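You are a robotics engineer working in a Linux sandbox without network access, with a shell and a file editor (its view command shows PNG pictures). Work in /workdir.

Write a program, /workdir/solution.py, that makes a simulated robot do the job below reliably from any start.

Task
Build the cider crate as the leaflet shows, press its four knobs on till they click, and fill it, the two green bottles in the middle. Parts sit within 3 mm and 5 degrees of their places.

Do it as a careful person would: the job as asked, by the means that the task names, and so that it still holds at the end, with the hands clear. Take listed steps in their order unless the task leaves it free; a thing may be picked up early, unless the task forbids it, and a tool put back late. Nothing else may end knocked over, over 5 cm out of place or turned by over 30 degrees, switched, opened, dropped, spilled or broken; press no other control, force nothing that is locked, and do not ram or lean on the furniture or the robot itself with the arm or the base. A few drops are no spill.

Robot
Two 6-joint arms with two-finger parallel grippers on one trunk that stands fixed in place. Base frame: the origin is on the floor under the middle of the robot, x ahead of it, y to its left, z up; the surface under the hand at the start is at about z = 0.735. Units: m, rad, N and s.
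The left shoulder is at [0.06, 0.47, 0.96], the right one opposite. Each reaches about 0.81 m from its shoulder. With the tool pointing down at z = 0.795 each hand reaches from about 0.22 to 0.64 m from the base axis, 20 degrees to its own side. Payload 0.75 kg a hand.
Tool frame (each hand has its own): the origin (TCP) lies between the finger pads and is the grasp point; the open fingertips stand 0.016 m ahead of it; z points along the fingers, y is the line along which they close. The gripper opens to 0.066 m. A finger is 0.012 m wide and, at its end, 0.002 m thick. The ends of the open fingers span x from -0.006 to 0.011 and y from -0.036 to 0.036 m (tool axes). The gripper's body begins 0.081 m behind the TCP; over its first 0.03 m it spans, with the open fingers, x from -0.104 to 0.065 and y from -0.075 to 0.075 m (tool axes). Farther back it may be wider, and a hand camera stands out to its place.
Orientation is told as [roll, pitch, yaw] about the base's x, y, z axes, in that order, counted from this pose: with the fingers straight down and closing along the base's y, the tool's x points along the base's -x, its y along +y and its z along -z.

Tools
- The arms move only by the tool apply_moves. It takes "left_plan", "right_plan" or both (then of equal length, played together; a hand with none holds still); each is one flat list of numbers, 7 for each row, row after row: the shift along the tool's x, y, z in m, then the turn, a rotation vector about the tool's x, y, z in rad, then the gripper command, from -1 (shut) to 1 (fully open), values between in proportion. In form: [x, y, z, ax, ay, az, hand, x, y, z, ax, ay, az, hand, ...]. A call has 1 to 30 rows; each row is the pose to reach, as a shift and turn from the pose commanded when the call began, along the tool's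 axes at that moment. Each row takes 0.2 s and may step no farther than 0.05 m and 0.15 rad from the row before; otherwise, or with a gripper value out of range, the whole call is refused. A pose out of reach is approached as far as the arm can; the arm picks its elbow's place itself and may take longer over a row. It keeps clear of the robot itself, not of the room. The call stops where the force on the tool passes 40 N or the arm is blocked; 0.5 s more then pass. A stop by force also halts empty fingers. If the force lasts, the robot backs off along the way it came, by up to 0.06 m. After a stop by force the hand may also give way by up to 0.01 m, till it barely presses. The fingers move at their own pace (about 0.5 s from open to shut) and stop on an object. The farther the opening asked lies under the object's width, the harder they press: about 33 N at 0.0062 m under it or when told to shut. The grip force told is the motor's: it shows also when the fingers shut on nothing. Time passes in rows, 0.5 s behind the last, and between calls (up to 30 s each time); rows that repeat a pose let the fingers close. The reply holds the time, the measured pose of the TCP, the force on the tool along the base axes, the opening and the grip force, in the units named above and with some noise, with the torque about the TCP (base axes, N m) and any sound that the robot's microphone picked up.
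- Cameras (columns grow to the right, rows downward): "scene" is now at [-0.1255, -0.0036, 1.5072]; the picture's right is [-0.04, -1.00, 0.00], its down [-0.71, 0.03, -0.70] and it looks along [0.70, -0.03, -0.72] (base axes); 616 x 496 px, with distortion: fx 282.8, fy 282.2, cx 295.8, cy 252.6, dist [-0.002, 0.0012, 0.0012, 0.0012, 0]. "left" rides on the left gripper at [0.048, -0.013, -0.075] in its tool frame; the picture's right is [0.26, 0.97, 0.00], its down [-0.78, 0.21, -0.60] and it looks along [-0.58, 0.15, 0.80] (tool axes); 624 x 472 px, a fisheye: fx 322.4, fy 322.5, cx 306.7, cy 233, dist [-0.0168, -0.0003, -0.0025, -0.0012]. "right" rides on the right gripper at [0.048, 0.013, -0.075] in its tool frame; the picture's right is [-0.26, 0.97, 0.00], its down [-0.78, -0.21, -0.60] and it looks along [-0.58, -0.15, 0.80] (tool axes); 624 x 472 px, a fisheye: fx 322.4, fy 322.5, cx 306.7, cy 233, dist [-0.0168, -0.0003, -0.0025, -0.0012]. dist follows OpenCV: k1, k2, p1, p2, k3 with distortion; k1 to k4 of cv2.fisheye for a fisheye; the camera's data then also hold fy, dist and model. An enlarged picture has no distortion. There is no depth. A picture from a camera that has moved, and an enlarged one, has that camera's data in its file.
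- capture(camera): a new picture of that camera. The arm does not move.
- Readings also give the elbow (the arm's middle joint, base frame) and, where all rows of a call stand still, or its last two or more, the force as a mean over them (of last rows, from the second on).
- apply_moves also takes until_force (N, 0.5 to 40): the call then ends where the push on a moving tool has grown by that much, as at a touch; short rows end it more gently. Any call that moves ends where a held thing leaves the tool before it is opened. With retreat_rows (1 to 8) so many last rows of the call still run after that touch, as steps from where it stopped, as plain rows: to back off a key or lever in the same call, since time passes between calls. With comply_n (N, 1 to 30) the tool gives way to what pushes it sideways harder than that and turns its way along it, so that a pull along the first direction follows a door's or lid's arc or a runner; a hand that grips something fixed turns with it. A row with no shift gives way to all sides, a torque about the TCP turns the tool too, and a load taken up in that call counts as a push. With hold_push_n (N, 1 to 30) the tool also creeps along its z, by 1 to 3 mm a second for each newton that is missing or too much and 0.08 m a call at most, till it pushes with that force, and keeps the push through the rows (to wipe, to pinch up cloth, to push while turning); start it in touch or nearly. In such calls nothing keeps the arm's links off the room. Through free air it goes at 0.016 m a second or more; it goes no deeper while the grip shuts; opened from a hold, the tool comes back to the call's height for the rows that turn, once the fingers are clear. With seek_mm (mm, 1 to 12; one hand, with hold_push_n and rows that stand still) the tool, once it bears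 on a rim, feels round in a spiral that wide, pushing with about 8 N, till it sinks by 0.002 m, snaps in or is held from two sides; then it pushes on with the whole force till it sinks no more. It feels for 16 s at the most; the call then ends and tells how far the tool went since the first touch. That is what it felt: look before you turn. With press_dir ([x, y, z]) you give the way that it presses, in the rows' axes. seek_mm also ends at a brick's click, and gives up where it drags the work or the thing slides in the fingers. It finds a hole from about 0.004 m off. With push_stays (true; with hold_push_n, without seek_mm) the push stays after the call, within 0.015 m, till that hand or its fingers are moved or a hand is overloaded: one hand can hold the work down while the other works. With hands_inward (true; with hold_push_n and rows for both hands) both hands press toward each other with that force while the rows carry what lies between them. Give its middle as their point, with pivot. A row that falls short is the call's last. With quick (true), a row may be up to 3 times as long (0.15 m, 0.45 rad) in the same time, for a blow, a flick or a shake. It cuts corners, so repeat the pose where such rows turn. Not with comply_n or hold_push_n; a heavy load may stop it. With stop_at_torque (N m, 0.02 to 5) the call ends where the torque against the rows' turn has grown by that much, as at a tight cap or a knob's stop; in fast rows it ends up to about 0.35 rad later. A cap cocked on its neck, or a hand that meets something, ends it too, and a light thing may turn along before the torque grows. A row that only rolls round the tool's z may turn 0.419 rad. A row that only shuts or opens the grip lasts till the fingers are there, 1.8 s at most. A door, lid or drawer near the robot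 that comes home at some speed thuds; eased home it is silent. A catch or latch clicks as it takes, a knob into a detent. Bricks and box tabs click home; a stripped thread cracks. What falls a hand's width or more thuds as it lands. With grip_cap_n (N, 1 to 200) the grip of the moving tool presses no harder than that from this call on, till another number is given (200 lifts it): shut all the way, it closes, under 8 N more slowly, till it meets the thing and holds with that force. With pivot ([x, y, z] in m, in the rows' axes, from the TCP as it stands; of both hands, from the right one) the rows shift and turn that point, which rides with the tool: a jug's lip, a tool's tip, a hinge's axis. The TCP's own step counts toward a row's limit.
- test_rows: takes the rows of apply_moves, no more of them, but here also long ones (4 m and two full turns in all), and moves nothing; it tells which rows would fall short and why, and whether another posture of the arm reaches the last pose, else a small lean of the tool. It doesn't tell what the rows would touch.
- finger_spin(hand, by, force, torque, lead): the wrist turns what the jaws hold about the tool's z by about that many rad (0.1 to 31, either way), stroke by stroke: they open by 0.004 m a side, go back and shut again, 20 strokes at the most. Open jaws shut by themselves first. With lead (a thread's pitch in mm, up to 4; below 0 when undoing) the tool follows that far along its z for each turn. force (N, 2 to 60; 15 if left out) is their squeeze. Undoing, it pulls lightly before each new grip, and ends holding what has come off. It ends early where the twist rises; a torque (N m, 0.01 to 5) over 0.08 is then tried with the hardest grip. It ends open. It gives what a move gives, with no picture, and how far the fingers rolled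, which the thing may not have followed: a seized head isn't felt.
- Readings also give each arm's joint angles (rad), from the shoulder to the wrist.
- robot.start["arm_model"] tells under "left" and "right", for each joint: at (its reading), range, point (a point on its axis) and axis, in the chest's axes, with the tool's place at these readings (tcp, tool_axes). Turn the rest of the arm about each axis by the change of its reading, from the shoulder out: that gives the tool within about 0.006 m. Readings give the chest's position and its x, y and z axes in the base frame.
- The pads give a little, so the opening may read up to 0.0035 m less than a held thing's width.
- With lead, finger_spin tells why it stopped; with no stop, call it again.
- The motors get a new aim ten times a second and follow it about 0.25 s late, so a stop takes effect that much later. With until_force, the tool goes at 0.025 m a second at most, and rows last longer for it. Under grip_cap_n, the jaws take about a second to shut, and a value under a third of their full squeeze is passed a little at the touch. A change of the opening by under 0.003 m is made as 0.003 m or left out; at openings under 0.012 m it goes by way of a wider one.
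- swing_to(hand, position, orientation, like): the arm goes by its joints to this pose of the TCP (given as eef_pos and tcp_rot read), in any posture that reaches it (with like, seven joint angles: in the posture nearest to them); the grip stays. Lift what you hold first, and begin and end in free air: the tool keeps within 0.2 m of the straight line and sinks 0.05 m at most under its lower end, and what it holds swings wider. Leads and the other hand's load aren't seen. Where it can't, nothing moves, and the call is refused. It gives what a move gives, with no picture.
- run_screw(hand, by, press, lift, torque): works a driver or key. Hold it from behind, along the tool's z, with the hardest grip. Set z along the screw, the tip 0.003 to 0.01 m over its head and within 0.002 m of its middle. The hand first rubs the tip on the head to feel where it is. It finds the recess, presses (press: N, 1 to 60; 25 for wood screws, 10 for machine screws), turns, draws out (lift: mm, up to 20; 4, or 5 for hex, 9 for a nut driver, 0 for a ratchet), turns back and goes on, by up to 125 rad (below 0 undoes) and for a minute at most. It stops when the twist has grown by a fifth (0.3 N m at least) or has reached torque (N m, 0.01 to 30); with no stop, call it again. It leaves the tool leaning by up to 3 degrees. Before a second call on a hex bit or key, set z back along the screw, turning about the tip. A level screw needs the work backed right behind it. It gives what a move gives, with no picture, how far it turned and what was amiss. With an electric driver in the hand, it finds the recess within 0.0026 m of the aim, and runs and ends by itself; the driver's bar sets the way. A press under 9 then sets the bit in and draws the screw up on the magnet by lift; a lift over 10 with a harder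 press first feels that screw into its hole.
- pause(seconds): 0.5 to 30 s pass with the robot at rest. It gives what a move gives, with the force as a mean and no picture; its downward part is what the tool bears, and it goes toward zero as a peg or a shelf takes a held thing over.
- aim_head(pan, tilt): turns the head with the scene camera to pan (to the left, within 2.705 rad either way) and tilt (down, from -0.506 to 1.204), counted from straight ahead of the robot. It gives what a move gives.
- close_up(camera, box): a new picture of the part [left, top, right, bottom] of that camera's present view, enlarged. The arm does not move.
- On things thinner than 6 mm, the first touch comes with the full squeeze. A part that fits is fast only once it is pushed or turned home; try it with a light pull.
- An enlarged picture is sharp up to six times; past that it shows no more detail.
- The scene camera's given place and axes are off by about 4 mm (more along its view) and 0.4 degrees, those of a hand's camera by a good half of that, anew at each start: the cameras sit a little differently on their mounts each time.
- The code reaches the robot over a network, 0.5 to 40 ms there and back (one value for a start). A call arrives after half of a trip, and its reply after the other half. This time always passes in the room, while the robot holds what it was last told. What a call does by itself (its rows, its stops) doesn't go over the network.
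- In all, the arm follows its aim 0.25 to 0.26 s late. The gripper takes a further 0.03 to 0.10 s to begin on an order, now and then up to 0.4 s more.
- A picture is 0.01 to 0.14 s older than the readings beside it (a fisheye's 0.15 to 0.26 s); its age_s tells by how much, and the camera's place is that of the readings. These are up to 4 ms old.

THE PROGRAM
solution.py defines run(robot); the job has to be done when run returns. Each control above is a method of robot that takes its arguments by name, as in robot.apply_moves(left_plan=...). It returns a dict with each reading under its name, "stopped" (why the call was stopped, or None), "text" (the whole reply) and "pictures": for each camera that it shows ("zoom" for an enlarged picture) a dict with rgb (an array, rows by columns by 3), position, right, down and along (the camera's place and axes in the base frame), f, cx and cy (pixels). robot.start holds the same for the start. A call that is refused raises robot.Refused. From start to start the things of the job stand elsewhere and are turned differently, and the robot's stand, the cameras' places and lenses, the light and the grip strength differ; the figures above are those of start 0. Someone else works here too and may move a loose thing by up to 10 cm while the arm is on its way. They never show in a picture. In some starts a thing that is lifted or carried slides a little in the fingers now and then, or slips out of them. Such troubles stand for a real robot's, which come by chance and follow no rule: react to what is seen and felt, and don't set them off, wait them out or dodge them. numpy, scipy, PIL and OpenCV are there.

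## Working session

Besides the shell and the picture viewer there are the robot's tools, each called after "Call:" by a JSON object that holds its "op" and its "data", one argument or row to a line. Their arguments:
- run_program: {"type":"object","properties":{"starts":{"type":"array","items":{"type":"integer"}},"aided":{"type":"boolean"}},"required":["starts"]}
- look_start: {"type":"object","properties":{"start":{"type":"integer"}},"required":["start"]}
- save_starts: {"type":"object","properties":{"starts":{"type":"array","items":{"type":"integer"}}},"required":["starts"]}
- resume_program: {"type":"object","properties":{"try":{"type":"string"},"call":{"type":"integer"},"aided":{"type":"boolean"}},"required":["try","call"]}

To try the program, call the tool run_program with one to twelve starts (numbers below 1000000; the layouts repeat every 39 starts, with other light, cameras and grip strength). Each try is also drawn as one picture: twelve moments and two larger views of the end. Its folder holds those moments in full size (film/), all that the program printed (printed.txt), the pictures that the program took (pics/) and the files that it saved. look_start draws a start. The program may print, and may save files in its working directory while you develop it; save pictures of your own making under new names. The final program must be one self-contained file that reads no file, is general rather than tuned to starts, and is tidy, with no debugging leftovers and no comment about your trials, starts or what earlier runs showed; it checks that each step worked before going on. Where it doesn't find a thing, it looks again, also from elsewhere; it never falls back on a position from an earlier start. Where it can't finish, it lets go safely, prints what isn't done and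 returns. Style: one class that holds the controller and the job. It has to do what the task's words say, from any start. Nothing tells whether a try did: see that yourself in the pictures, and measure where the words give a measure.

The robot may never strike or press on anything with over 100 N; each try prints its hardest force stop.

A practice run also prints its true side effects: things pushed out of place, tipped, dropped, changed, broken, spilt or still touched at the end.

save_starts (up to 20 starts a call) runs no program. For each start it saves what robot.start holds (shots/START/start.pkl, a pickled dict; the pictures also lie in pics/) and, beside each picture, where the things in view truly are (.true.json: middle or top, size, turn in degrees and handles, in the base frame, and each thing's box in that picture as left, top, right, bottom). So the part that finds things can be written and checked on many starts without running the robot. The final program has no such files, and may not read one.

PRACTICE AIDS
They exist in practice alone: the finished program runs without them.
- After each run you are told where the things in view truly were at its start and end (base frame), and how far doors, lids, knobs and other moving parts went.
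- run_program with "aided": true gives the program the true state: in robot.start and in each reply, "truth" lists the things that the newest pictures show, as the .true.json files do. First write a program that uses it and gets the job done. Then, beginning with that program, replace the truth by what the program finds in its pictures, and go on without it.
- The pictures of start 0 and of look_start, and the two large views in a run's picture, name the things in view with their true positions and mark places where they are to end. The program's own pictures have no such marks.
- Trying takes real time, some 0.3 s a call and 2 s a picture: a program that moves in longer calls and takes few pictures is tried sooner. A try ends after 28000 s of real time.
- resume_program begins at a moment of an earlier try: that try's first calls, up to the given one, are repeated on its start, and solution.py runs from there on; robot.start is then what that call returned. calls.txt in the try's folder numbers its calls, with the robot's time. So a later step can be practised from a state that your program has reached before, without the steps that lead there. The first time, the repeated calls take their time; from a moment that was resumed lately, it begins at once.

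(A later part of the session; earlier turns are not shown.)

```bash
cd /workdir; sed -n 1,300p src/p1_geometry.py
```

```text
"""Build the cider crate with two soft arms, guided by a model that is fitted to the pictures.

Every part has a model made of blocks and cones. The same models predict the edges that a
camera should see (to measure poses), and tell whether a hand has room (to plan moves).
Lengths are in metres, angles in radians; a pose is a 4 x 4 matrix in the base frame.
"""
from functools import lru_cache
from itertools import product
from types import SimpleNamespace as Record

import cv2
import numpy as np
from scipy.spatial.transform import Rotation

TABLE = 0.735
HANDS = ("left", "right")
UP = np.array([0.0, 0.0, 1.0])
DOWN = np.diag([-1.0, 1.0, -1.0])       # tool axes at roll = pitch = yaw = 0
EDGE_NOISE = 1.5                        # pixels; generous, since neighbouring samples err alike

# The kit. A part's origin is the middle of its underside, its x runs along its length.
FLOOR_TOP, BOARD_TOP, POST_TOP = 0.014, 0.0735, 0.100
POST_X, POST_Y, SLOT_X, CELL_X, CELL_Y = 0.110, 0.076, 0.034, 0.068, 0.034
SLAT_WIDTH, SLAT_HEIGHT = 0.022, 0.018
SLAT_LENGTH = {"long": 0.246, "short": 0.178}
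DIVIDER_HEIGHT, RACK_BED = 0.060, 0.008
KNOB_HEIGHT, KNOB_RADIUS = 0.024, 0.011
BOTTLE_HEIGHT, BOTTLE_RADIUS = 0.169, 0.0276

# Rough colours in top light; only the sense of the step across an edge is relied on.
RED, WOOD, POST, GREEN = (106, 70, 70), (222, 196, 142), (190, 143, 95), (88, 155, 118)
WHITE, YELLOW, HOLE = (225, 225, 228), (222, 190, 70), (30, 25, 18)
GOLD, BRASS = (225, 192, 105), (165, 125, 50)
BROWN_GLASS, GREEN_GLASS, RACK, METAL = (66, 34, 26), (42, 72, 40), (125, 88, 58), (48, 48, 56)


# ---------------------------------------------------------------- poses

def turn(vector):
    return Rotation.from_rotvec(np.asarray(vector, float)).as_matrix()


def turn_of(matrix):
    return Rotation.from_matrix(matrix[:3, :3]).as_rotvec()


def about(axis, angles):
    """Rotations about the x (0), y (1) or z (2) axis."""
    angles = np.asarray(angles, float)
    a, b = (axis + 1) % 3, (axis + 2) % 3
    result = np.zeros(angles.shape + (3, 3))
    result[..., axis, axis] = 1
    result[..., a, a] = result[..., b, b] = np.cos(angles)
    result[..., b, a], result[..., a, b] = np.sin(angles), -np.sin(angles)
    return result


def pose(place=(0, 0, 0), axes=np.eye(3)):
    place = np.asarray(place, float)
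    result = np.zeros(np.broadcast_shapes(place.shape[:-1], axes.shape[:-2]) + (4, 4))
    result[..., :3, :3], result[..., :3, 3], result[..., 3, 3] = axes, place, 1
    return result


def upright(x, y, z, yaw=0.0):
    return pose(np.stack(np.broadcast_arrays(x, y, z), -1), about(2, yaw))


def inverse(a):
    return pose(-a[:3, :3].T @ a[:3, 3], a[:3, :3].T)


def carry(a, points):
    """Points of a frame in the frame above it; with many poses, all points for each of them."""
    place = a[:3, 3] if a.ndim == 2 else a[..., None, :3, 3]
    return np.asarray(points, float) @ a[..., :3, :3].swapaxes(-1, -2) + place


def shifted(a, by):
    return pose(a[..., :3, 3] + by, a[..., :3, :3])


def raised(a, by):
    return shifted(a, np.multiply.outer(by, UP))


def twist(a):
    return np.concatenate([a[:3, 3], turn_of(a)])


def untwist(six):
    return pose(six[:3], turn(six[3:]))


def yaw_of(a):
    """Heading of a pose, taken from its y axis so that it also holds for a leaning tool."""
    return np.arctan2(-a[..., 0, 1], a[..., 1, 1])


def tilt_of(a):
    return np.arccos(np.clip(a[2, 2], -1, 1))


def wrap(angle, period=2 * np.pi):
    return (angle + period / 2) % period - period / 2


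def length(vectors):
    return np.linalg.norm(vectors, axis=-1)


def unit(vectors):
    return vectors / np.maximum(length(vectors), 1e-12)[..., None]


# ---------------------------------------------------------------- shapes

CORNERS = np.array(list(product((0, 1), repeat=3)))
BLOCK_EDGES = [(a, b) for a in range(8) for b in range(a) if a ^ b in (1, 2, 4)]
BLOCK_FACES = [np.flatnonzero(CORNERS[:, axis] == side) for axis in range(3) for side in (0, 1)]


def block(low, high, colour):
    """A box between two opposite corners."""
    return np.where(CORNERS, np.maximum(low, high), np.minimum(low, high)).astype(float), colour


def wedge(first, second, colour):
    """A block between two level rectangles, each given as (x0, x1, y0, y1, z)."""
    ends = (first, second)
    return np.array([(ends[k][i], ends[k][2 + j], ends[k][4]) for i, j, k in CORNERS]), colour


def lathe(profile, colour, x=0.0, y=0.0):
    """A body round an upright axis, from (radius, height) points, as a list of cones."""
    return [(x, y, z0, max(z1, z0 + 1e-4), r0, r1, *colour)
            for (r0, z0), (r1, z1) in zip(profile, profile[1:])]


def shape(blocks=(), cones=()):
    """Collect blocks and cones with their face planes and with samples along their edges."""
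    cones = np.array(cones, float).reshape(-1, 9)
    normals, offsets, points, tangents = [], [], [np.zeros((0, 3))], [np.zeros((0, 3))]
    for corners, _ in blocks:
        for face in BLOCK_FACES:
            a, b, c, d = corners[face]
            normal = unit(np.cross(d - a, c - b))
            normal *= np.sign(normal @ (corners[face].mean(0) - corners.mean(0)))
            normals.append(normal)
            offsets.append((corners @ normal).max())
        for a, b in BLOCK_EDGES:
            span = corners[b] - corners[a]
            count = int(round(length(span) / 0.004))
            points.append(corners[a] + np.outer((np.arange(count) + 0.5) / max(count, 1), span))
            tangents.append(np.tile(unit(span), (count, 1)))
    rims = {(x, y, round(z, 3), r): z for x, y, z0, z1, r0, r1 in cones[:, :6]
            for z, r in ((z0, r0), (z1, r1)) if r > 0.002}
    for (x, y, _, radius), z in rims.items():
        angle = np.linspace(0, 2 * np.pi, int(10 + radius * 1100), endpoint=False)
        cos, sin, flat = np.cos(angle), np.sin(angle), np.zeros_like(angle)
        points.append(np.stack([x + radius * cos, y + radius * sin, z + flat], 1))
        tangents.append(np.stack([-sin, cos, flat], 1))
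    points = np.concatenate(points)
    low, high = points.min(0), points.max(0)
    return Record(normals=np.reshape(normals, (-1, 6, 3)), offsets=np.reshape(offsets, (-1, 6)),
                  colours=np.array([colour for _, colour in blocks], float), cones=cones,
                  corners=[corners for corners, _ in blocks], points=points,
                  tangents=np.concatenate(tangents), low=low, high=high,
                  middle=(low + high) / 2, radius=length(high - low) / 2 + 0.002)


def slat_shape(kind, colour):
    half, width = SLAT_LENGTH[kind] / 2, SLAT_WIDTH / 2
    holes = [cone for x in (0.013 - half, half - 0.013) for profile in
             ([(0, -0.0002), (0.0055, -0.0001)], [(0.0055, SLAT_HEIGHT), (0, SLAT_HEIGHT)])
             for cone in lathe(profile, HOLE, x)]
    return shape([block((-half, -width, 0), (half, width, SLAT_HEIGHT), colour)], holes)


def crate_shape():
    waist = BOARD_TOP - 0.030
    blocks = [block((-0.125, -0.09, 0), (0.125, 0.09, FLOOR_TOP), WOOD),
              block((-0.098, -0.003, FLOOR_TOP), (0.098, 0.003, waist), WOOD)]
    blocks += [block((a, -0.003, waist), (b, 0.003, BOARD_TOP), WOOD)
               for a, b in ((-0.098, -0.0376), (-0.0304, 0.0304), (0.0376, 0.098))]
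    post = [(0.005, FLOOR_TOP), (0.005, POST_TOP - 0.004), (0.0025, POST_TOP), (0, POST_TOP)]
    return shape(blocks, [cone for x in (-POST_X, POST_X) for y in (-POST_Y, POST_Y)
                          for cone in lathe(post, POST, x, y)])


def bottle_shape(colour):
    glass = [(0.026, 0), (BOTTLE_RADIUS, 0.003), (BOTTLE_RADIUS, 0.099), (0.012, 0.138),
             (0.0118, 0.1614)]
    cap = [(0, 0.1613), (0.0142, 0.1614), (0.0134, 0.1685), (0, BOTTLE_HEIGHT)]
    return shape(cones=lathe(glass, colour) + lathe(cap[:3], BRASS) + lathe(cap[2:], GOLD))


SHAPES = {
    "crate": crate_shape(),
    "long": slat_shape("long", WOOD),
    "short": slat_shape("short", GREEN),
    "divider": shape([block((-0.064, -0.003, 0.030), (0.064, 0.003, DIVIDER_HEIGHT), WHITE),
                      block((-0.064, -0.003, 0), (-0.0036, 0.003, 0.030), WHITE),
                      block((0.0036, -0.003, 0), (0.064, 0.003, 0.030), WHITE)]),
    "knob": shape(cones=lathe([(0, 0), (KNOB_RADIUS, 0), (KNOB_RADIUS, 0.0197),
                               (0.007, KNOB_HEIGHT), (0, KNOB_HEIGHT)], YELLOW)),
    "brown": bottle_shape(BROWN_GLASS),
    "green": bottle_shape(GREEN_GLASS),
    "rack": shape([block((-0.035, -0.048, 0), (0.035, 0.048, RACK_BED), RACK)] +
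                  [block((x - 0.005, -0.043, RACK_BED), (x + 0.005, 0.043, 0.023), RACK)
                   for x in (-0.022, 0.022)]),
    "leaflet": shape([wedge((-0.211, 0.211, 0, 0.170, 0), (-0.211, 0.211, 0.162, 0.170, 0.26), WHITE)]),
}


@lru_cache(maxsize=None)
def hand_shape(opening_mm):
    """The fingers, their rail, the wrist, the camera and its housing, in the tool frame."""
    blocks = [block((-0.024, -0.075, -0.115), (0.030, 0.075, -0.081), METAL),
              block((-0.024, -0.026, -0.215), (0.028, 0.026, -0.115), METAL),
              block((-0.106, -0.028, -0.135), (-0.024, 0.028, -0.081), METAL),
              block((0.030, -0.030, -0.115), (0.066, 0.030, -0.066), METAL)]
    sections = np.array([(-0.0014, 0.0085, 0, 0.0018, 0.016), (-0.0125, 0.020, 0.0017, 0.014, -0.030),
                         (-0.017, 0.024, 0.002, 0.036, -0.046), (-0.024, 0.027, 0.002, 0.042, -0.081)])
    sections[:, 2:4] += opening_mm / 2000
    fingers = [wedge(*(sections[k:k + 2] * (1, 1, side, side, 1)), METAL)
               for k in range(3) for side in (-1, 1)]
    form = shape(fingers + blocks)
    exact = form.points[:, 2] > -0.018      # only the fingers' ends are modelled well enough to fit
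    form.points, form.tangents = form.points[exact], form.tangents[exact]
    return form


def link_shape(span, half_width):
    return shape([block((-half_width, -half_width, -0.03), (half_width, half_width, span), METAL)])


def body_of(form, where, kind=None):
    """A rigid body. One with a carrier rides along with it, at its seat in the carrier's frame."""
    return Record(kind=kind, shape=form, pose=where, carrier=None, seat=None, glass=None, site=None)


def ride_along(bodies):
    for body in bodies:
        if body.carrier:
            body.pose = body.carrier.pose @ body.seat


def hit_shape(form, origin, rays):
    """Distance, shape-frame normal and colour where each ray first meets the shape."""
    depth = np.full(len(rays), np.inf)
    normal, colour = np.zeros((len(rays), 3)), np.zeros((len(rays), 3))
    index = np.arange(len(rays))
    with np.errstate(divide="ignore", invalid="ignore"):
        if len(form.normals):
            slope = (rays @ form.normals.reshape(-1, 3).T).reshape(len(rays), -1, 6)
            reach = (form.offsets - form.normals @ origin) / slope
            entries = np.where(slope < 0, reach, -np.inf)
            enter, leave = entries.max(2), np.where(slope >= 0, reach, np.inf).min(2)
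            enter = np.where((enter < leave) & (enter > 0), enter, np.inf)
            best = enter.argmin(1)
            depth, colour = enter[index, best], form.colours[best]
            normal = form.normals[best, entries[index, best].argmax(1)]
        if len(form.cones):
            x, y, z0, z1, r0, r1 = form.cones[:, :6].T
            flare = (r1 - r0) / (z1 - z0)
            ox, oy, radius = origin[0] - x, origin[1] - y, r0 + flare * (origin[2] - z0)
            dx, dy, dz = rays[:, :1], rays[:, 1:2], rays[:, 2:]
            a = dx * dx + dy * dy - (flare * dz) ** 2
            b = ox * dx + oy * dy - flare * dz * radius
            root = np.sqrt(b * b - a * (ox * ox + oy * oy - radius * radius))
            reach = np.stack([(-b - root) / a, (-b + root) / a])
            z = origin[2] + reach * dz
            reach = np.where((z >= z0) & (z <= z1) & (reach > 0), reach, np.inf).min(0)
            best = reach.argmin(1)
            reach = reach[index, best]
            nearer = np.flatnonzero(reach < depth)
            best = best[nearer]
            radial = unit(origin[:2] + reach[nearer, None] * rays[nearer, :2] - form.cones[best, :2])
            normal[nearer] = unit(np.column_stack([radial, -flare[best]]))
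            depth[nearer], colour[nearer] = reach[nearer], form.cones[best, 6:]
    return depth, normal, colour


def cast(bodies, origin, rays):
    """Distance, shaded colour and body number (-1: the table) that each ray meets first."""
    depth = np.where(rays[:, 2] < -1e-6, (TABLE - origin[2]) / np.minimum(rays[:, 2], -1e-6), 9.0)
    colour, owner = np.tile(np.array(RED, float), (len(rays), 1)), np.full(len(rays), -1)
    for number, body in enumerate(bodies):
        to_middle = carry(body.pose, body.shape.middle) - origin
        along = rays @ to_middle
        near = np.flatnonzero(to_middle @ to_middle - along ** 2 < body.shape.radius ** 2)
        if not len(near):
            continue
        axes = body.pose[:3, :3]
        reach, normal, paint = hit_shape(body.shape, carry(inverse(body.pose), origin),
                                         rays[near] @ axes)
        won = reach < depth[near]
        light = 0.68 + 0.32 * (normal[won] @ axes[2])
        near = near[won]
```

```bash
cd /workdir; sed -n 300,560p src/p1_geometry.py
```

```text
        near = near[won]
        depth[near], colour[near], owner[near] = reach[won], paint[won] * light[:, None], number
    return depth, colour, owner


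def outline(form, eye):
    """Samples of all edges of a shape, with the flanks of its cones as seen from the eye."""
    points, tangents = [form.points], [form.tangents]
    for x, y, z0, z1, r0, r1 in form.cones[form.cones[:, 3] - form.cones[:, 2] > 0.003, :6]:
        away = np.hypot(eye[0] - x, eye[1] - y)
        grazing = (r0 + (r1 - r0) / (z1 - z0) * (eye[2] - z0)) / max(away, 1e-6)
        if abs(grazing) < 1:
            count = max(1, int((z1 - z0) / 0.003))
            for side in (-1, 1):
                angle = np.arctan2(eye[1] - y, eye[0] - x) + side * np.arccos(grazing)
                a, b = (np.array([x + r * np.cos(angle), y + r * np.sin(angle), z])
                        for r, z in ((r0, z0), (r1, z1)))
                points.append(a + np.outer((np.arange(count) + 0.5) / count, b - a))
                tangents.append(np.tile(unit(b - a), (count, 1)))
    return np.concatenate(points), np.concatenate(tangents)


# ---------------------------------------------------------------- cameras

def camera_pose(picture):
    axes = np.column_stack([picture["right"], picture["down"], picture["along"]])
    return pose(picture["position"], Rotation.from_matrix(axes).as_matrix())


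def project(picture, points):
    """Pixels of points that are given in the camera's frame."""
    x, y, z = np.moveaxis(points, -1, 0)
    if picture.get("model") == "fisheye":
        radius = np.maximum(np.hypot(x, y), 1e-9)
        angle = np.minimum(np.arctan2(radius, z), 1.4)
        gain = angle * np.polyval([*picture["dist"][::-1], 1], angle * angle) / radius
        x, y = x * gain, y * gain
    else:
        z = np.maximum(z, 1e-3)
        x, y = x / z, y / z
        if "dist" in picture:
            k1, k2, p1, p2, k3 = picture["dist"]
            square = np.minimum(x * x + y * y, 4.0)
            gain = np.polyval([k3, k2, k1, 1], square)
            x, y = (x * gain + 2 * p1 * x * y + p2 * (square + 2 * x * x),
                    y * gain + 2 * p2 * x * y + p1 * (square + 2 * y * y))
    return np.stack([picture["cx"] + picture["f"] * x,
                     picture["cy"] + picture.get("fy", picture["f"]) * y], -1)


def in_picture(picture, points, pixels, border=4):
    rows, columns = picture["rgb"].shape[:2]
    return ((pixels[..., 0] > border) & (pixels[..., 0] < columns - 1 - border) &
            (pixels[..., 1] > border) & (pixels[..., 1] < rows - 1 - border) &
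            (points[..., 2] > 0.55 * length(points)))


def sample(image, pixels):
    """The image's values at a 2-d array of pixels."""
    return cv2.remap(image, pixels.astype(np.float32), None, cv2.INTER_LINEAR,
                     borderMode=cv2.BORDER_REPLICATE)


def expected_edges(view, targets, reach):
    """The edges of the targets that a view should show, each with the evidence across it.

    The evidence is the picture's colour step, in the sense that the model predicts, at every
    pixel within `reach` of the predicted place.
    """
    eye = view.body.pose @ view.mount
    back, origin = inverse(eye), eye[:3, 3]
    parts = [outline(body.shape, carry(inverse(body.pose), origin)) for body in targets]
    owner = np.concatenate([np.full(len(p), k) for k, (p, _) in enumerate(parts)])
    local = np.concatenate([p for p, _ in parts])
    points = np.concatenate([carry(b.pose, p) for b, (p, _) in zip(targets, parts)])
    tangents = np.concatenate([t @ b.pose[:3, :3].T for b, (_, t) in zip(targets, parts)])
    rays, away = unit(points - origin), length(points - origin)
    across = np.cross(rays, tangents)
    seen = carry(back, points)
    keep = np.flatnonzero(in_picture(view.picture, seen, project(view.picture, seen)) &
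                          (length(across) > 0.25))
    bodies = view.things + view.robot
    keep = keep[cast(bodies, origin, rays[keep])[0] > away[keep] - 0.001]
    aside = unit(across[keep]) * 2.0 / view.picture["f"]
    sides = [cast(bodies, origin, unit(rays[keep] + sign * aside)) for sign in (1, -1)]
    contrast = sides[0][1] - sides[1][1]
    usable = (length(contrast) > 28) & (np.minimum(sides[0][0], sides[1][0]) > away[keep] - 0.012)
    others = [link for link in view.robot if all(link is not body for body in targets)]
    for sign in (1, -1):
        depth, _, link = cast(others, origin, unit(rays[keep] + sign * 4 * aside))
        usable &= (link < 0) | (depth > away[keep] - 0.003)
    keep, aside, contrast = keep[usable], aside[usable], contrast[usable]
    if not len(keep):
        return None
    pixels = project(view.picture, seen[keep])
    along = unit(project(view.picture, carry(back, points[keep] + 1e-4 * tangents[keep])) - pixels)
    normals = along[:, ::-1] * (1, -1)
    outward = project(view.picture, carry(back, points[keep] + 1e-2 * aside)) - pixels
    normals *= np.sign((outward * normals).sum(1))[:, None]
    line = pixels[:, None] + np.arange(-reach - 1, reach + 2)[:, None] * normals[:, None]
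    colours = sum(sample(view.image, line + k * along[:, None]) for k in (-1.2, 0, 1.2)) / 3
    steps = (colours[:, 2:] - colours[:, :-2]) / 2
    evidence = np.einsum("nsc,nc->ns", steps, unit(contrast))
    evidence *= evidence > 0.6 * length(steps)
    return Record(view=view, owner=owner[keep], local=local[keep], pixels=pixels, normals=normals,
                  evidence=evidence, contrast=length(contrast), across=unit(aside),
                  worth=np.minimum(length(contrast) / 110, 1) ** 2)


def edge_offsets(edges, targets, slots):
    """How far the model's edges now lie from where they were sampled, and the derivatives."""
    view = edges.view
    eye = view.body.pose @ view.mount
    poses = np.array([body.pose for body in targets])[edges.owner]
    points = np.einsum("nij,nj->ni", poses[:, :3, :3], edges.local) + poses[:, :3, 3]
    probes = carry(inverse(eye), points + np.vstack([np.zeros(3), 1e-5 * np.eye(3)])[:, None])
    moved = ((project(view.picture, probes) - edges.pixels) * edges.normals).sum(2)
    slope = ((moved[1:] - moved[0]) / 1e-5).T
    jacobian = np.zeros((len(points), 6 * len(slots)))
    for number, body in [(-1, view.body), *enumerate(targets)]:
        if id(body) not in slots:
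            body = body.carrier
        if id(body) in slots:
            rows = edges.owner == number if number >= 0 else slice(None)
            lever = np.cross(points[rows] - body.pose[:3, 3], slope[rows])
            change = np.hstack([slope[rows] @ body.pose[:3, :3], lever @ body.pose[:3, :3]])
            jacobian[rows, slots[id(body)]] += change if number >= 0 else -change
    return moved[0], jacobian


def belief(body, spread, base=None, expected=None):
    """A prior: the body's pose (relative to base, if given) with a spread along its own axes.

    The spread is six standard deviations or a covariance matrix.
    """
    if expected is None:
        expected = body.pose.copy() if base is None else inverse(base.pose) @ body.pose
    root = np.diag(spread) if np.ndim(spread) == 1 else np.linalg.cholesky(spread)
    return Record(body=body, base=base, expected=expected, weight=np.linalg.inv(root))


def belief_terms(beliefs, slots):
    """Information matrix and gradient of the priors."""
    size = 6 * len(slots)
    information, gradient = np.zeros((size, size)), np.zeros(size)
    for prior in beliefs:
        relative = prior.body.pose if prior.base is None else inverse(prior.base.pose) @ prior.body.pose
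        jacobian = np.zeros((6, size))
        if id(prior.body) in slots:
            jacobian[:, slots[id(prior.body)]] = np.eye(6)
        if id(prior.base) in slots:
            back = relative[:3, :3].T
            lever = back @ np.cross(relative[:3, 3], np.eye(3))
            jacobian[:, slots[id(prior.base)]] = -np.block([[back, lever], [np.zeros((3, 3)), back]])
        jacobian = prior.weight @ jacobian
        information += jacobian.T @ jacobian
        gradient += jacobian.T @ prior.weight @ twist(inverse(prior.expected) @ relative)
    return information, gradient


def edge_peaks(edges, reach):
    """Place and strength (0 to 1) of the local maxima of the evidence."""
    before, here, after = edges.evidence[:, :-2], edges.evidence[:, 1:-1], edges.evidence[:, 2:]
    strength = np.clip(here / (2.0 + 0.07 * edges.contrast[:, None]), 0, 1)
    strength *= (here > before) & (here >= after) & (strength > 0.3)
    refined = 0.5 * (before - after) / np.minimum(before - 2 * here + after, -1e-6)
    return np.arange(1 - reach, reach) + np.clip(refined, -0.5, 0.5), strength


def search_step(views, targets, slots, beliefs, reach):
    """Coarse stage: the step of the free bodies after which most edges meet some evidence."""
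    sets = [e for e in (expected_edges(view, targets, reach) for view in views) if e]
    if not sets:
        return np.zeros(6 * len(slots))
    jacobian = np.vstack([edge_offsets(edges, targets, slots)[1] for edges in sets])
    strength = np.vstack([edge_peaks(edges, reach)[1] for edges in sets]).astype(np.float32)
    worth = np.concatenate([edges.worth for edges in sets])[:, None]
    thinned = slice(None, None, 1 + len(strength) // 500)
    jacobian, strength, worth = jacobian[thinned], strength[thinned], worth[thinned]
    information, gradient = belief_terms(beliefs, slots)
    centre = -np.linalg.solve(information, gradient)
    mean, scatter = centre, 2.0 * np.linalg.inv(information)
    draws, rows = np.random.default_rng(0), np.arange(len(strength))[:, None]
    tries = np.zeros((1, len(mean)))
    for width in np.geomspace(reach / 5, 1.0, 7):
        distance = np.arange(strength.shape[1])
        closeness = np.exp(-0.5 * ((distance[:, None] - distance) / width) ** 2).astype(np.float32)
        support = np.pad(worth * np.minimum(strength @ closeness, 1), ((0, 0), (1, 1)))
        tries = np.vstack([tries[:20], draws.multivariate_normal(mean, scatter, 1200, method="eigh")])
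        columns = np.clip(np.rint(jacobian @ tries.T).astype(int) + reach, 0, 2 * reach)
        surprise = (((tries - centre) @ information) * (tries - centre)).sum(1)
        tries = tries[np.argsort(0.3 * surprise - support[rows, columns].sum(0))[:60]]
        mean, scatter = tries[:15].mean(0), 0.85 * np.cov(tries.T) + 0.15 * scatter
    return tries[0]


def fit_poses(views, targets, beliefs, reaches=(16,)):
    """Fit the bodies that have beliefs, so that the targets' edges match the views.

    Returns the covariance of each free body and, for each target, how many edge samples were
    expected and how many of them were found. Those counts are matrices, by the direction in
    which the samples hold the target; faint samples count for less.
    """
    free = list({id(body): body for prior in beliefs for body in (prior.base, prior.body) if body}.values())
    slots = {id(body): slice(6 * k, 6 * k + 6) for k, body in enumerate(free)}

    def take(step):
        for body in free:
            body.pose = body.pose @ untwist(step[slots[id(body)]])
        ride_along(body for body in targets if id(body) not in slots)

    for reach in reaches:
        take(search_step(views, targets, slots, beliefs, reach))
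    for reach, gates in ((8, (5, 4, 3, 2.5)), (4, (2.5, 2, 1.6, 1.6))):
        sets = [e for e in (expected_edges(view, targets, reach) for view in views) if e]
        peaks = [edge_peaks(edges, reach) for edges in sets]
        for gate in gates:
            information, gradient = belief_terms(beliefs, slots)
            expected, found = np.zeros((2, len(targets), 3, 3))
            for edges, (places, strengths) in zip(sets, peaks):
                moved, jacobian = edge_offsets(edges, targets, slots)
                misses = moved[:, None] - places
                weights = strengths * np.maximum(1 - (misses / gate) ** 2, 0) ** 2
                chosen = np.arange(len(moved)), weights.argmax(1)
                weighted = jacobian.T * weights[chosen] * edges.worth / EDGE_NOISE ** 2
                information += weighted @ jacobian
                gradient += weighted @ misses[chosen]
                holds = np.einsum("n,ni,nj->nij", edges.worth, edges.across, edges.across)
                np.add.at(expected, edges.owner, holds)
                np.add.at(found, edges.owner, holds * (weights[chosen] > 0.1)[:, None, None])
            take(-np.linalg.solve(information, gradient))
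    scatter = np.linalg.inv(information)
    return Record(expected=dict(zip(map(id, targets), expected)), found=dict(zip(map(id, targets), found)),
                  scatter={key: scatter[slot, slot] for key, slot in slots.items()})


def agreement(fit, body):
    """The share of a body's edges that were found, in the direction in which it is least."""
    found, expected = (counts[id(body)] + 3 * np.eye(3) for counts in (fit.found, fit.expected))
    return np.linalg.eigvals(np.linalg.solve(expected, found)).real.min()


def confirmed(fit, body):
    found, expected = np.trace(fit.found[id(body)]), np.trace(fit.expected[id(body)])
    return found > max(6, 0.5 * expected) and agreement(fit, body) > 0.42


def refuted(fit, body):
    return agreement(fit, body) < 0.33
```

```bash
cd /workdir; cat src/p2_finding.py src/p3_arms.py src/p4_kit.py
```

```text
# ---------------------------------------------------------------- finding things by colour

CELL = 0.002                                        # side of a cell of the maps of the table
MAP_CORNER, MAP_SIZE = np.array([0.05, -0.95]), (500, 950)
MAP_POINTS = MAP_CORNER + CELL * np.moveaxis(np.indices(MAP_SIZE), 0, -1)

# What shows each kind from above: colour, half length, half width, height and least match.
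MARKS = {
    "leaflet": ("white", 0.205, 0.008, 0.005, 0.30),
    "crate": ("warm", 0.125, 0.090, 0.014, 0.45),
    "long": ("warm", 0.123, 0.013, 0.015, 0.40),
    "short": ("green", 0.089, 0.013, 0.015, 0.40),
    "divider": ("white", 0.066, 0.006, 0.062, 0.30),
    "bottle": ("warm", 0.014, 0.014, 0.166, 0.35),
    "knob": ("yellow", 0.012, 0.012, 0.014, 0.30),
}
ROUND = ("bottle", "knob")


def colour_masks(image):
    """Which pixels have the colours of the kit, once the picture is balanced on the table."""
    def hues(colours):
        red, green, blue = np.moveaxis(np.log(colours + 8), -1, 0)
        return red - green, blue - green, colours.max(-1)

    redness, blueness, level = hues(image)
    table = image[(redness > 0.22) & (blueness > -0.2) & (level > 50)]
    if len(table) > 5000:
        redness, blueness, level = hues(image * (RED / np.median(table, 0)).astype(np.float32))
    return {"table": (redness > 0.2) & (blueness > -0.15) & (level > 45),
            "warm": (np.abs(redness - 0.1) < 0.23) & (blueness < -0.06) & (level > 110),
            "yellow": (np.abs(redness - 0.1) < 0.25) & (blueness < -0.5) & (level > 90),
            "green": (redness < -0.2) & (blueness > -0.4) & (level > 70),
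            "white": (np.abs(redness) < 0.15) & (blueness > -0.07) & (level > 120)}


def colour_map(views, colour, height):
    """Where a level plane shows the colour and no known thing or arm is in the way."""
    points = np.dstack([MAP_POINTS, np.full(MAP_SIZE, TABLE + height)])
    result = np.zeros(MAP_SIZE, bool)
    for view in views:
        eye = view.body.pose @ view.mount
        seen = carry(inverse(eye), points)
        pixels = project(view.picture, seen)
        shown = sample(colour_masks(view.image)[colour].astype(np.float32), pixels) > 0.5
        shown &= in_picture(view.picture, seen, pixels, 1) & ~result
        rays = points[shown] - eye[:3, 3]
        depth, _, owner = cast(view.things + view.robot, eye[:3, 3], unit(rays))
        shown[shown] = (owner < 0) | (depth > length(rays) + 0.03)
        result |= shown
    return result


def sightings(views, kind, table, count):
    """The likeliest places of things of a kind that stand on the table, the best one first."""
    colour, half_length, half_width, height, least = MARKS[kind]
    shown = colour_map(views, colour, height).astype(np.float32)
    rim = 0.007
    half = int((np.hypot(half_length, half_width) + 2 * rim) / CELL)
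    offsets = CELL * (np.moveaxis(np.indices((2 * half + 1,) * 2), 0, -1) - half)
    best, best_yaw = np.zeros((2, *MAP_SIZE))
    for yaw in [0.0] if kind in ROUND else np.radians(np.arange(-180, 0, 4)):
        local = np.abs(offsets @ about(2, yaw)[:2, :2])
        outside = (length(local) - half_length if kind in ROUND else
                   (local - (half_length, half_width)).max(-1))
        inner, ring = outside < 0, (outside > 0.002) & (outside < 0.002 + rim)
        match = cv2.filter2D(shown, -1, (inner / inner.sum() - ring / ring.sum()).astype(np.float32))
        best_yaw[match > best] = yaw
        best = np.maximum(match, best)
    best *= table > 0.01
    places = []
    while len(places) < count and best.max() > least:
        cell = np.unravel_index(best.argmax(), MAP_SIZE)
        places.append(upright(*MAP_POINTS[cell], TABLE, best_yaw[cell]))
        local = np.abs((MAP_POINTS - MAP_POINTS[cell]) @ places[-1][:2, :2])
        best[(local < (half_length + 0.008, half_width + 0.008)).all(-1)] = 0
    return places


def glass_colour(views, bottle):
    """Whether a bottle is green or brown, from its neck and shoulder."""
    angle, height = np.meshgrid(np.linspace(0, 2 * np.pi, 24), np.linspace(0.10, 0.155, 12))
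    radius = np.interp(height, (0.099, 0.138), (BOTTLE_RADIUS, 0.012))
    points = carry(bottle.pose, np.dstack([radius * np.cos(angle), radius * np.sin(angle), height]))
    votes = 0
    for view in views:
        eye = view.body.pose @ view.mount
        seen, rays = carry(inverse(eye), points), (points - eye[:3, 3]).reshape(-1, 3)
        pixels = project(view.picture, seen)
        clear = cast(view.things + view.robot, eye[:3, 3], unit(rays))[0] > length(rays) - 0.002
        colours = sample(view.image, pixels)[in_picture(view.picture, seen, pixels) &
                                             clear.reshape(angle.shape)]
        votes += np.sign(colours[:, 1] - colours[:, 0]).sum()
    return "green" if votes > 0 else "brown"


def table_top(views):
    """Map of how far inside the table's edge each cell lies, from the hull of the table's colour."""
    shown = cv2.morphologyEx(colour_map(views, "table", 0).astype(np.uint8), cv2.MORPH_OPEN,
                             np.ones((5, 5), np.uint8))
    rims = cv2.findContours(shown, cv2.RETR_EXTERNAL, cv2.CHAIN_APPROX_SIMPLE)[0]
    hull = cv2.convexHull(max(rims, key=cv2.contourArea))
    inside = cv2.fillConvexPoly(np.zeros(MAP_SIZE, np.uint8), hull, 1)
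    return CELL * cv2.distanceTransform(inside, cv2.DIST_L2, 5)


# ---------------------------------------------------------------- arms

UPPER_ARM, FOREARM, HAND, CRANK = 0.3059, 0.300, 0.1997, 0.1957
FULL_OPENING = 0.066
# Near full stretch the joints' friction reads as a great force, and stops an arm with a heavy load.
EASY_REACH, STRETCHED, HEAVY = 0.535, 1.14, 2.0     # shoulder to wrist; the elbow beyond that; N
JOINT_LOW = np.array([-2.0, -1.6, 0.3, -2.4, 0.22, -2.9])
JOINT_HIGH = np.array([2.0, 1.2, 2.7, 2.4, 2.1, 2.9])
STIFFNESS = np.array([43.0, 265.0, 227.0, 10.4, 37.0, 10.4])        # N m per rad

# An arm's errors: six joint offsets, a shift of its base, a lasting offset of the tool, and a
# passing one that holds only near the posture and load at which it was seen.
ERROR_SPREAD = np.array([0.02, 0.025, 0.03, 0.05, 0.05, 0.05] + [0.005] * 3 +
                        [0.003] * 3 + [0.03] * 3 + [0.0012] * 3 + [0.005] * 3)
PASSING = slice(15, 21)


def link_poses(arm, joints):
    """Poses of upper arm, forearm and tool, as the joint readings have them."""
    q = np.moveaxis(joints, -1, 0)
    swing = about(2, q[0])
    upper, fore = swing @ about(1, q[1] + CRANK), swing @ about(1, q[1] + q[2])
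    tool = fore @ about(2, q[3]) @ about(1, q[4]) @ about(2, q[5])
    elbow = arm.shoulder + UPPER_ARM * upper[..., 2]
    return (pose(arm.shoulder, upper), pose(elbow, fore),
            pose(elbow + FOREARM * fore[..., 2] + HAND * tool[..., 2], tool))


def wrist_of(arm, tools):
    return tools[..., :3, 3] - HAND * tools[..., :3, 2] - arm.shoulder


def joints_of(arm, tools):
    """The joint readings at which the tool reads these poses; the arm stretches if out of reach."""
    x, y, z = np.moveaxis(wrist_of(arm, tools), -1, 0)
    square = x * x + y * y + z * z
    bend = np.arccos(np.clip((square - UPPER_ARM ** 2 - FOREARM ** 2) / (2 * UPPER_ARM * FOREARM), -1, 1))
    lean = (np.arctan2(np.hypot(x, y), z) -
            np.arctan2(FOREARM * np.sin(bend), UPPER_ARM + FOREARM * np.cos(bend)))
    swing = np.arctan2(y, x)
    m = (about(2, swing) @ about(1, lean + bend)).swapaxes(-1, -2) @ tools[..., :3, :3]
    return np.stack([swing, lean - CRANK, bend + CRANK, np.arctan2(m[..., 1, 2], m[..., 0, 2]),
                     np.arccos(np.clip(m[..., 2, 2], -1, 1)),
                     np.arctan2(m[..., 2, 1], -m[..., 2, 0])], -1)


def true_tool(arm, joints, errors):
    tool = link_poses(arm, joints + errors[:6])[2]
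    return shifted(tool, errors[6:9]) @ untwist(errors[9:15] + errors[PASSING])


def joints_for(arm, tools):
    """The joint readings at which the tool truly has these poses, as far as its errors are known."""
    errors = arm.errors
    tools = shifted(tools, -errors[6:9]) @ inverse(untwist(errors[9:15] + errors[PASSING]))
    return joints_of(arm, tools) - errors[:6]


def error_slopes(arm):
    """How the tool's true pose, along its own axes, depends on the arm's errors."""
    back = inverse(true_tool(arm, arm.joints, arm.errors))
    return np.array([twist(back @ true_tool(arm, arm.joints, arm.errors + 1e-6 * change))
                     for change in np.eye(len(arm.errors))]).T / 1e-6


def joint_lag(arm, joints, headings, load):
    """How far the aim must lead the joints to bear gravity, friction and a load (N, downward)."""
    _, fore, tool = link_poses(arm, joints)
    nudged = link_poses(arm, joints[:, None] + 1e-6 * np.eye(6))[2]
    lever = (nudged[..., 2, 3] - tool[:, None, 2, 3]) / 1e-6
    hand_out = -lever[:, 2] - FOREARM * length(fore[:, :2, 2])
    outer = -lever[:, 2] - 0.7 * hand_out
    whole = lever[:, 2] - lever[:, 1] + 0.55 * outer + 0.035 * hand_out
    sag = lever * (0, 0, 0, 0.029, 0.018, 0)
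    sag[:, 1], sag[:, 2] = -0.042 * whole - 0.004, 0.022 - 0.105 * outer
    friction = np.tile((0.0017, 0.006, 0.006, 0.0027, 0.0032, 0.0025), (len(joints), 1))
    friction[:, 1] += 0.020 * whole
    return sag + headings * friction + load * lever / STIFFNESS


def gentle_joints(arm, frame, goal, span):
    """Joint readings that bring a frame on the tool close to its goal, sparing stiff joints.

    Turning the shoulder or elbow back through its friction jolts the hand, so the wrist makes
    up for them where a little height and tilt are the only price. span weighs the heading.
    """
    joints = joints_for(arm, goal @ inverse(frame))
    nearby = [true_tool(arm, joints + 1e-6 * change, arm.errors) @ frame for change in np.eye(6)]
    slopes = np.array([(*(near - goal)[:3, 3], *turn_of(near @ inverse(goal))) for near in nearby])
    slopes = (slopes * (1, 1, 0.4, 0.06, 0.06, span)).T / 1e-6
    options = []
    for shoulder, elbow in product((False, True), repeat=2):
        still = np.array([False, shoulder, elbow, False, False, False])
        change = still * (arm.joints - joints)
        change[~still] = np.linalg.lstsq(slopes[:, ~still], -slopes @ change, rcond=None)[0]
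        reversing = (joints + change - arm.joints) * arm.headings < -1e-6
        jolt = reversing[1:3] @ (0.001, 0.0005) + 0.02 * np.abs(joints + change - arm.joints)[1:3].sum()
        options.append((length(slopes @ change) + jolt, joints + change))
    return min(options, key=lambda option: option[0])[1]


def stretch(away, load):
    """The cost of having the wrist so far from the shoulder."""
    easy, scale = (0.525, 0.015) if load > HEAVY else (0.55, 0.024)
    return np.where(away < 0.592, (np.maximum(away - easy, 0) / scale) ** 2, np.inf)


def strain(arm, tools, load):
    """How awkward tool poses are for an arm: 0 when easy, infinite when it cannot take them."""
    joints = joints_for(arm, tools)
    slack = np.minimum(joints - JOINT_LOW, JOINT_HIGH - joints)
    tight = np.clip(1 - slack / (0.3, 0.2, 0.3, 1.3, 0.35, 1.2), 0, None)
    away = (UPPER_ARM + FOREARM) * np.cos((joints[..., 2] - CRANK) / 2)
    return np.where(slack.min(-1) > 0, (tight ** 2).sum(-1) + stretch(away, load), np.inf)


def tool_at(place, yaw, lean=0.0):
    """A tool pose whose fingers lean from straight down toward the heading yaw."""
    return pose(place, about(2, yaw) @ about(1, -np.asarray(lean)) @ DOWN)


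def sweep(arm, start, end, step):
    """Tool poses from one pose to another, by the way round that the wrist can roll."""
    bearings = [np.arctan2(*wrist_of(arm, tool)[1::-1]) for tool in (start, end)]
    rolls = [wrap(yaw_of(tool) - bearing) for tool, bearing in zip((start, end), bearings)]
    spin = rolls[1] + bearings[1] - rolls[0] - bearings[0]
    rest = turn_of(start[:3, :3].T @ about(2, -spin) @ end[:3, :3])
    shift = end[:3, 3] - start[:3, 3]
    count = int(np.ceil(max(length(shift), 0.22 * np.hypot(spin, length(rest)), 1e-6) / step))
    share = np.arange(1, count + 1)[:, None] / count
    return pose(start[:3, 3] + share * shift,
                about(2, share[:, 0] * spin) @ start[:3, :3] @ turn(share * rest))


def within_reach(arm, tools, reach):
    """The poses, drawn in level toward the shoulder wherever the wrist would be too far out."""
    wrist = wrist_of(arm, tools)
    allowed = np.sqrt(np.maximum(reach ** 2 - wrist[..., 2] ** 2, 0.01))
    excess = np.maximum(length(wrist[..., :2]) - allowed, 0)
    return shifted(tools, -excess[..., None] * unit(wrist * (1, 1, 0)))


def slowed(start, joints):
    """Rows of joint readings, with more rows put in wherever the arm is stretched."""
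    rows = [start]
    for row in joints:
        step = row - rows[-1]
        count = 1 + int(np.abs(step[1:3]) @ (80, 30)) * (min(row[2], rows[-1][2]) < STRETCHED)
        rows += [row - step * k / count for k in reversed(range(count))]
    return np.array(rows[1:])


# ---------------------------------------------------------------- room to move

MARGINS = np.array([0.0, 0.002, 0.004, 0.008, 0.014, 0.022])
CROWDING = np.array([np.inf, 3.0, 1.5, 0.7, 0.3, 0.1, 0.0])     # cost by the number of margins kept


def solids(form):
    """Point sets whose hulls together cover a shape; cones come in slices."""
    angle = np.linspace(0, 2 * np.pi, 12, endpoint=False)
    circle = 1.02 * np.column_stack([np.cos(angle), np.sin(angle), 0 * angle])
    result = []
    for corners in form.corners:
        lower, upper = corners[0::2], corners[1::2]
        count = 1 + int(length((upper - lower)[:, :2]).max() / 0.01)
        result += [np.vstack([lower + (upper - lower) * (k + j) / count for j in (0, 1)])
                   for k in range(count)]
    for x, y, z0, z1, r0, r1 in form.cones[:, :6]:
        count = 1 + int(min(abs(r1 - r0), z1 - z0) / 0.004)
        rims = [(x, y, z0 + (z1 - z0) * k / count) + (r0 + (r1 - r0) * k / count) * circle
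                for k in range(count + 1)]
        result += [np.vstack(pair) for pair in zip(rims, rims[1:])]
    return result


def height_maps(bodies):
    """For each of the margins, the height below which a point comes too near to a body."""
    top = np.zeros(MAP_SIZE, np.float32)
    pieces = [carry(body.pose, solid) for body in bodies for solid in solids(body.shape)]
    for piece in sorted(pieces, key=lambda points: points[:, 2].max()):
        cells = np.rint(16 * (piece[:, 1::-1] - MAP_CORNER[::-1]) / CELL).astype(np.int32)
        cv2.fillConvexPoly(top, cv2.convexHull(cells), piece[:, 2].max(), shift=4)
    maps = []
    for margin in MARGINS:
        disc = cv2.getStructuringElement(cv2.MORPH_ELLIPSE, (2 * round(margin / CELL) + 1,) * 2)
        maps.append(np.maximum(cv2.dilate(top, disc) + 0.3 * margin, TABLE - 0.001))
    return np.array(maps)


def read_map(maps, points):
    cells = np.rint((points[..., :2] - MAP_CORNER) / CELL).astype(int)
    return maps[..., cells[..., 0].clip(0, MAP_SIZE[0] - 1), cells[..., 1].clip(0, MAP_SIZE[1] - 1)]


def crowding(maps, points):
    """Cost of how near each set of points comes to the bodies: infinite where it touches one."""
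    return CROWDING[(points[..., 2] > read_map(maps, points)).all(-1).sum(0)]


def skin(form, spacing=0.012):
    """Points all over a shape's surface, close enough that no post can pass between them."""
    points = [form.points[::2]]
    for corners, face in product(form.corners, BLOCK_FACES):
        a, b, c, d = corners[face]
        u, v = (np.linspace(0, 1, 2 + int(length(side) / spacing))[:, None] for side in (b - a, c - a))
        near, far = a + u * (b - a), c + u * (d - c)
        points.append((near + v[:, None] * (far - near)).reshape(-1, 3))
    points = np.concatenate(points)
    return points[np.unique(np.rint(points / (spacing / 2)), axis=0, return_index=True)[1]]


@lru_cache(maxsize=None)
def hand_skin(opening_mm):
    return skin(hand_shape(opening_mm))


def arm_points(arm, tools, opening):
    """Points of the hand and along the forearm's underside, for each pose of the tool."""
    fore = link_poses(arm, joints_for(arm, tools) + arm.errors[:6])[1]
    under = [(0.036, y, z) for y in (-0.025, 0, 0.025) for z in np.linspace(0.1, FOREARM + 0.03, 12)]
    return np.concatenate([carry(tools, hand_skin(round(1000 * opening))), carry(fore, under)], -2)


# ---------------------------------------------------------------- the kit and its leaflet

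def part(count, width=0.0, weight=0.0, top=0.0, grip=0.0, offsets=(0,), leans=(0,), room=(0, 0)):
    """How many there are, and how to handle one.

    width: where it is gripped; weight: in N; top: its height; grip: the height that the
    fingertips reach down to; offsets along it and leans (degrees): the grips to choose from;
    room: half length and width of the patch that the hand needs round it.
    """
    return Record(**locals())


SLAT_LEANS = (0, 10, 20, 30, 40)
KIT = {
    "leaflet": part(1),
    "rack": part(1),
    "crate": part(1, 0.006, 3.3, BOARD_TOP, 0.044, (0, -0.018, -0.03), (0, 12, 24, 35, 42, 48, 54)),
    "divider": part(2, 0.006, 0.2, DIVIDER_HEIGHT, 0.036, (-0.022, 0.022, -0.036, 0.036),
                    (0, 12, 24, 36), (0.07, 0.05)),
    "short": part(4, SLAT_WIDTH, 0.2, SLAT_HEIGHT, 0.004, (0, -0.03, 0.03, -0.042, 0.042),
                  SLAT_LEANS, (0.03, 0.06)),
    "long": part(4, SLAT_WIDTH, 0.3, SLAT_HEIGHT, 0.004, (0, -0.03, 0.03, -0.064, 0.064),
                 SLAT_LEANS, (0.03, 0.06)),
    "knob": part(4, 2 * KNOB_RADIUS, 0.1, KNOB_HEIGHT, 0.005, (0,), (0, 12, 24, 34, 42), (0.04, 0.04)),
    "bottle": part(6, 0.028, 3.9, BOTTLE_HEIGHT, 0.145, (0,), (0, 10, 20, 30, 38, 45, 52), (0.04, 0.04)),
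}
FINGER_ROOM = 0.014                     # how much wider than a thing the fingers open round it
HOVER = 0.016                           # how high a thing waits above where it will first touch
WALL_TOP = FLOOR_TOP + 4 * SLAT_HEIGHT

# The leaflet's steps: kind, the height it rests at, the heights at which it meets its guides,
# and its places (x, y, yaw) in the crate. The crate stays where it is during each phase.
SHORT_SIDES = [(x, 0, np.pi / 2) for x in (-POST_X, POST_X)]
LONG_SIDES = [(0, y, 0) for y in (-POST_Y, POST_Y)]
STEPS = [
    ("divider", FLOOR_TOP, (BOARD_TOP, BOARD_TOP - 0.03), [(x, 0, np.pi / 2) for x in (-SLOT_X, SLOT_X)]),
    ("short", FLOOR_TOP, (POST_TOP,), SHORT_SIDES),
    ("long", FLOOR_TOP + SLAT_HEIGHT, (POST_TOP,), LONG_SIDES),
    ("short", FLOOR_TOP + 2 * SLAT_HEIGHT, (POST_TOP,), SHORT_SIDES),
    ("long", FLOOR_TOP + 3 * SLAT_HEIGHT, (POST_TOP,), LONG_SIDES),
    ("knob", WALL_TOP, (POST_TOP,), list(product((-POST_X, POST_X), (-POST_Y, POST_Y), (0,)))),
    ("bottle", FLOOR_TOP, (WALL_TOP,), list(product((-CELL_X, 0, CELL_X), (-CELL_Y, CELL_Y), (0,)))),
]
PHASES = {"divider": 0, "short": 1, "long": 1, "knob": 2, "bottle": 3}
SITES = [Record(step=step, kind=kind, pose=upright(x, y, level, yaw), name=(step, x, y),
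                entries=[rim - level for rim in rims],
                glass=("brown" if x else "green") if kind == "bottle" else None)
         for step, (kind, level, rims, places) in enumerate(STEPS) for x, y, yaw in places]

# What it costs, in the units of strain, to handle a thing once more.
HANDLING = {"crate": 4.0, "short": 2.0, "long": 2.0, "knob": 2.0, "bottle": 3.0}
HOPELESS = 100.0


def grips_for(kind):
    """The tool poses, in a thing's own frame, at which it may be held, and what each costs."""
    spec = KIT[kind]
    offset, lean = (grid.ravel() for grid in np.meshgrid(spec.offsets, np.radians(spec.leans)))
    tips = np.column_stack([offset, 0 * offset, spec.grip + 0.005 * np.sin(lean)])
    tools = tool_at(tips, 0.0, lean) @ pose((-0.0035, 0, -0.016))
    tools[:, 0, 3] += 0.011 * np.sin(lean)
    return tools, (10 + 15 * spec.weight) * np.abs(offset) + 1.5 * lean ** 2


def turns_of(kind):
    """The turns about its upright axis that leave a thing looking the same."""
    count = 24 if kind in ROUND else 2
    return upright(0, 0, 0, np.linspace(0, 2 * np.pi, count, endpoint=False))


def all_grips(kind, where=pose()):
    """The grips at every turn of a thing that stands at a pose, and their costs."""
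    grips, costs = grips_for(kind)
    turns = turns_of(kind)
    return (where @ turns[:, None] @ grips).reshape(-1, 4, 4), np.tile(costs, len(turns))


def grips_in_crate(kind, where, step):
    """The grips, in the crate's frame, for which there is room once the steps before are done."""
    frame = upright(0.5, 0, TABLE)
    built = [body_of(SHAPES[site.glass or site.kind], frame @ site.pose) for site in SITES if site.step < step]
    tools, costs = all_grips(kind, where)
    hand = hand_skin(round(1000 * (KIT[kind].width + FINGER_ROOM)))
    costs = costs + crowding(height_maps([body_of(SHAPES["crate"], frame), *built]), carry(frame @ tools, hand))
    return tools[np.isfinite(costs)], costs[np.isfinite(costs)]


def rough_effort(arm, kind, frames, tools, costs, rise=0.03, tops=None):
    """The least cost of the tool poses in each of many frames, by reach and by tall things."""
    away = length(carry(frames, carry(tools, [(0, 0, -HAND)])[:, 0]) + rise * UP - arm.shoulder)
    costs = costs + stretch(away + 0.004, KIT[kind].weight) + (np.maximum(0.34 - away, 0) / 0.05) ** 2
    possible = np.isfinite(costs)
    if tops is not None:
        palms = carry(frames, carry(tools, [(-0.02, 0, -0.1)])[:, 0])
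        low = (tops < palms[..., 2].min() - 0.04).astype(np.uint8)
        possible &= CELL * read_map(cv2.distanceTransform(low, cv2.DIST_L2, 5), palms) > 0.095
    return np.where(possible, costs, HOPELESS).min(-1)


def footprint(form, frames, half=None):
    """Middles, axes and half sizes of a shape's outline on the table, or of a patch round it."""
    half = (form.high - form.low)[:2] / 2 if half is None else np.array(half)
    return carry(frames, [form.middle])[..., 0, :2], frames[..., :2, :2], half + 0.006


def overlap(many, one):
    (middles, axes, half), (middle, other_axes, other_half) = many, one
    gap, mixed = middles - middle, np.abs(axes.swapaxes(-1, -2) @ other_axes)
    return ((np.abs(np.einsum("...i,...ij->...j", gap, axes)) < half + mixed @ other_half).all(-1) &
            (np.abs(gap @ other_axes) < other_half + half @ mixed).all(-1))


def in_the_way(thing, frames, other):
    """At which of the frames a thing would overlap another, or leave no room to grip either."""
    mine = footprint(thing.shape, frames), footprint(thing.shape, frames, KIT[thing.kind].room)
    theirs = footprint(other.shape, other.pose), footprint(other.shape, other.pose, KIT[other.kind].room)
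    return overlap(mine[0], theirs[0]) | overlap(mine[1], theirs[0]) | overlap(mine[0], theirs[1])


def spots_on(table, form, spacing, headings):
    """A grid of poses at which a shape stands wholly on the table."""
    grid = np.meshgrid(np.arange(0.24, 0.6, spacing), np.arange(-0.7, 0.7, spacing),
                       np.arange(headings) * np.pi / headings)
    frames = upright(grid[0].ravel(), grid[1].ravel(), TABLE, grid[2].ravel())
    corners = carry(frames, np.where(CORNERS, form.high, form.low))
    return frames[read_map(table, corners).min(-1) > 0.008]
```

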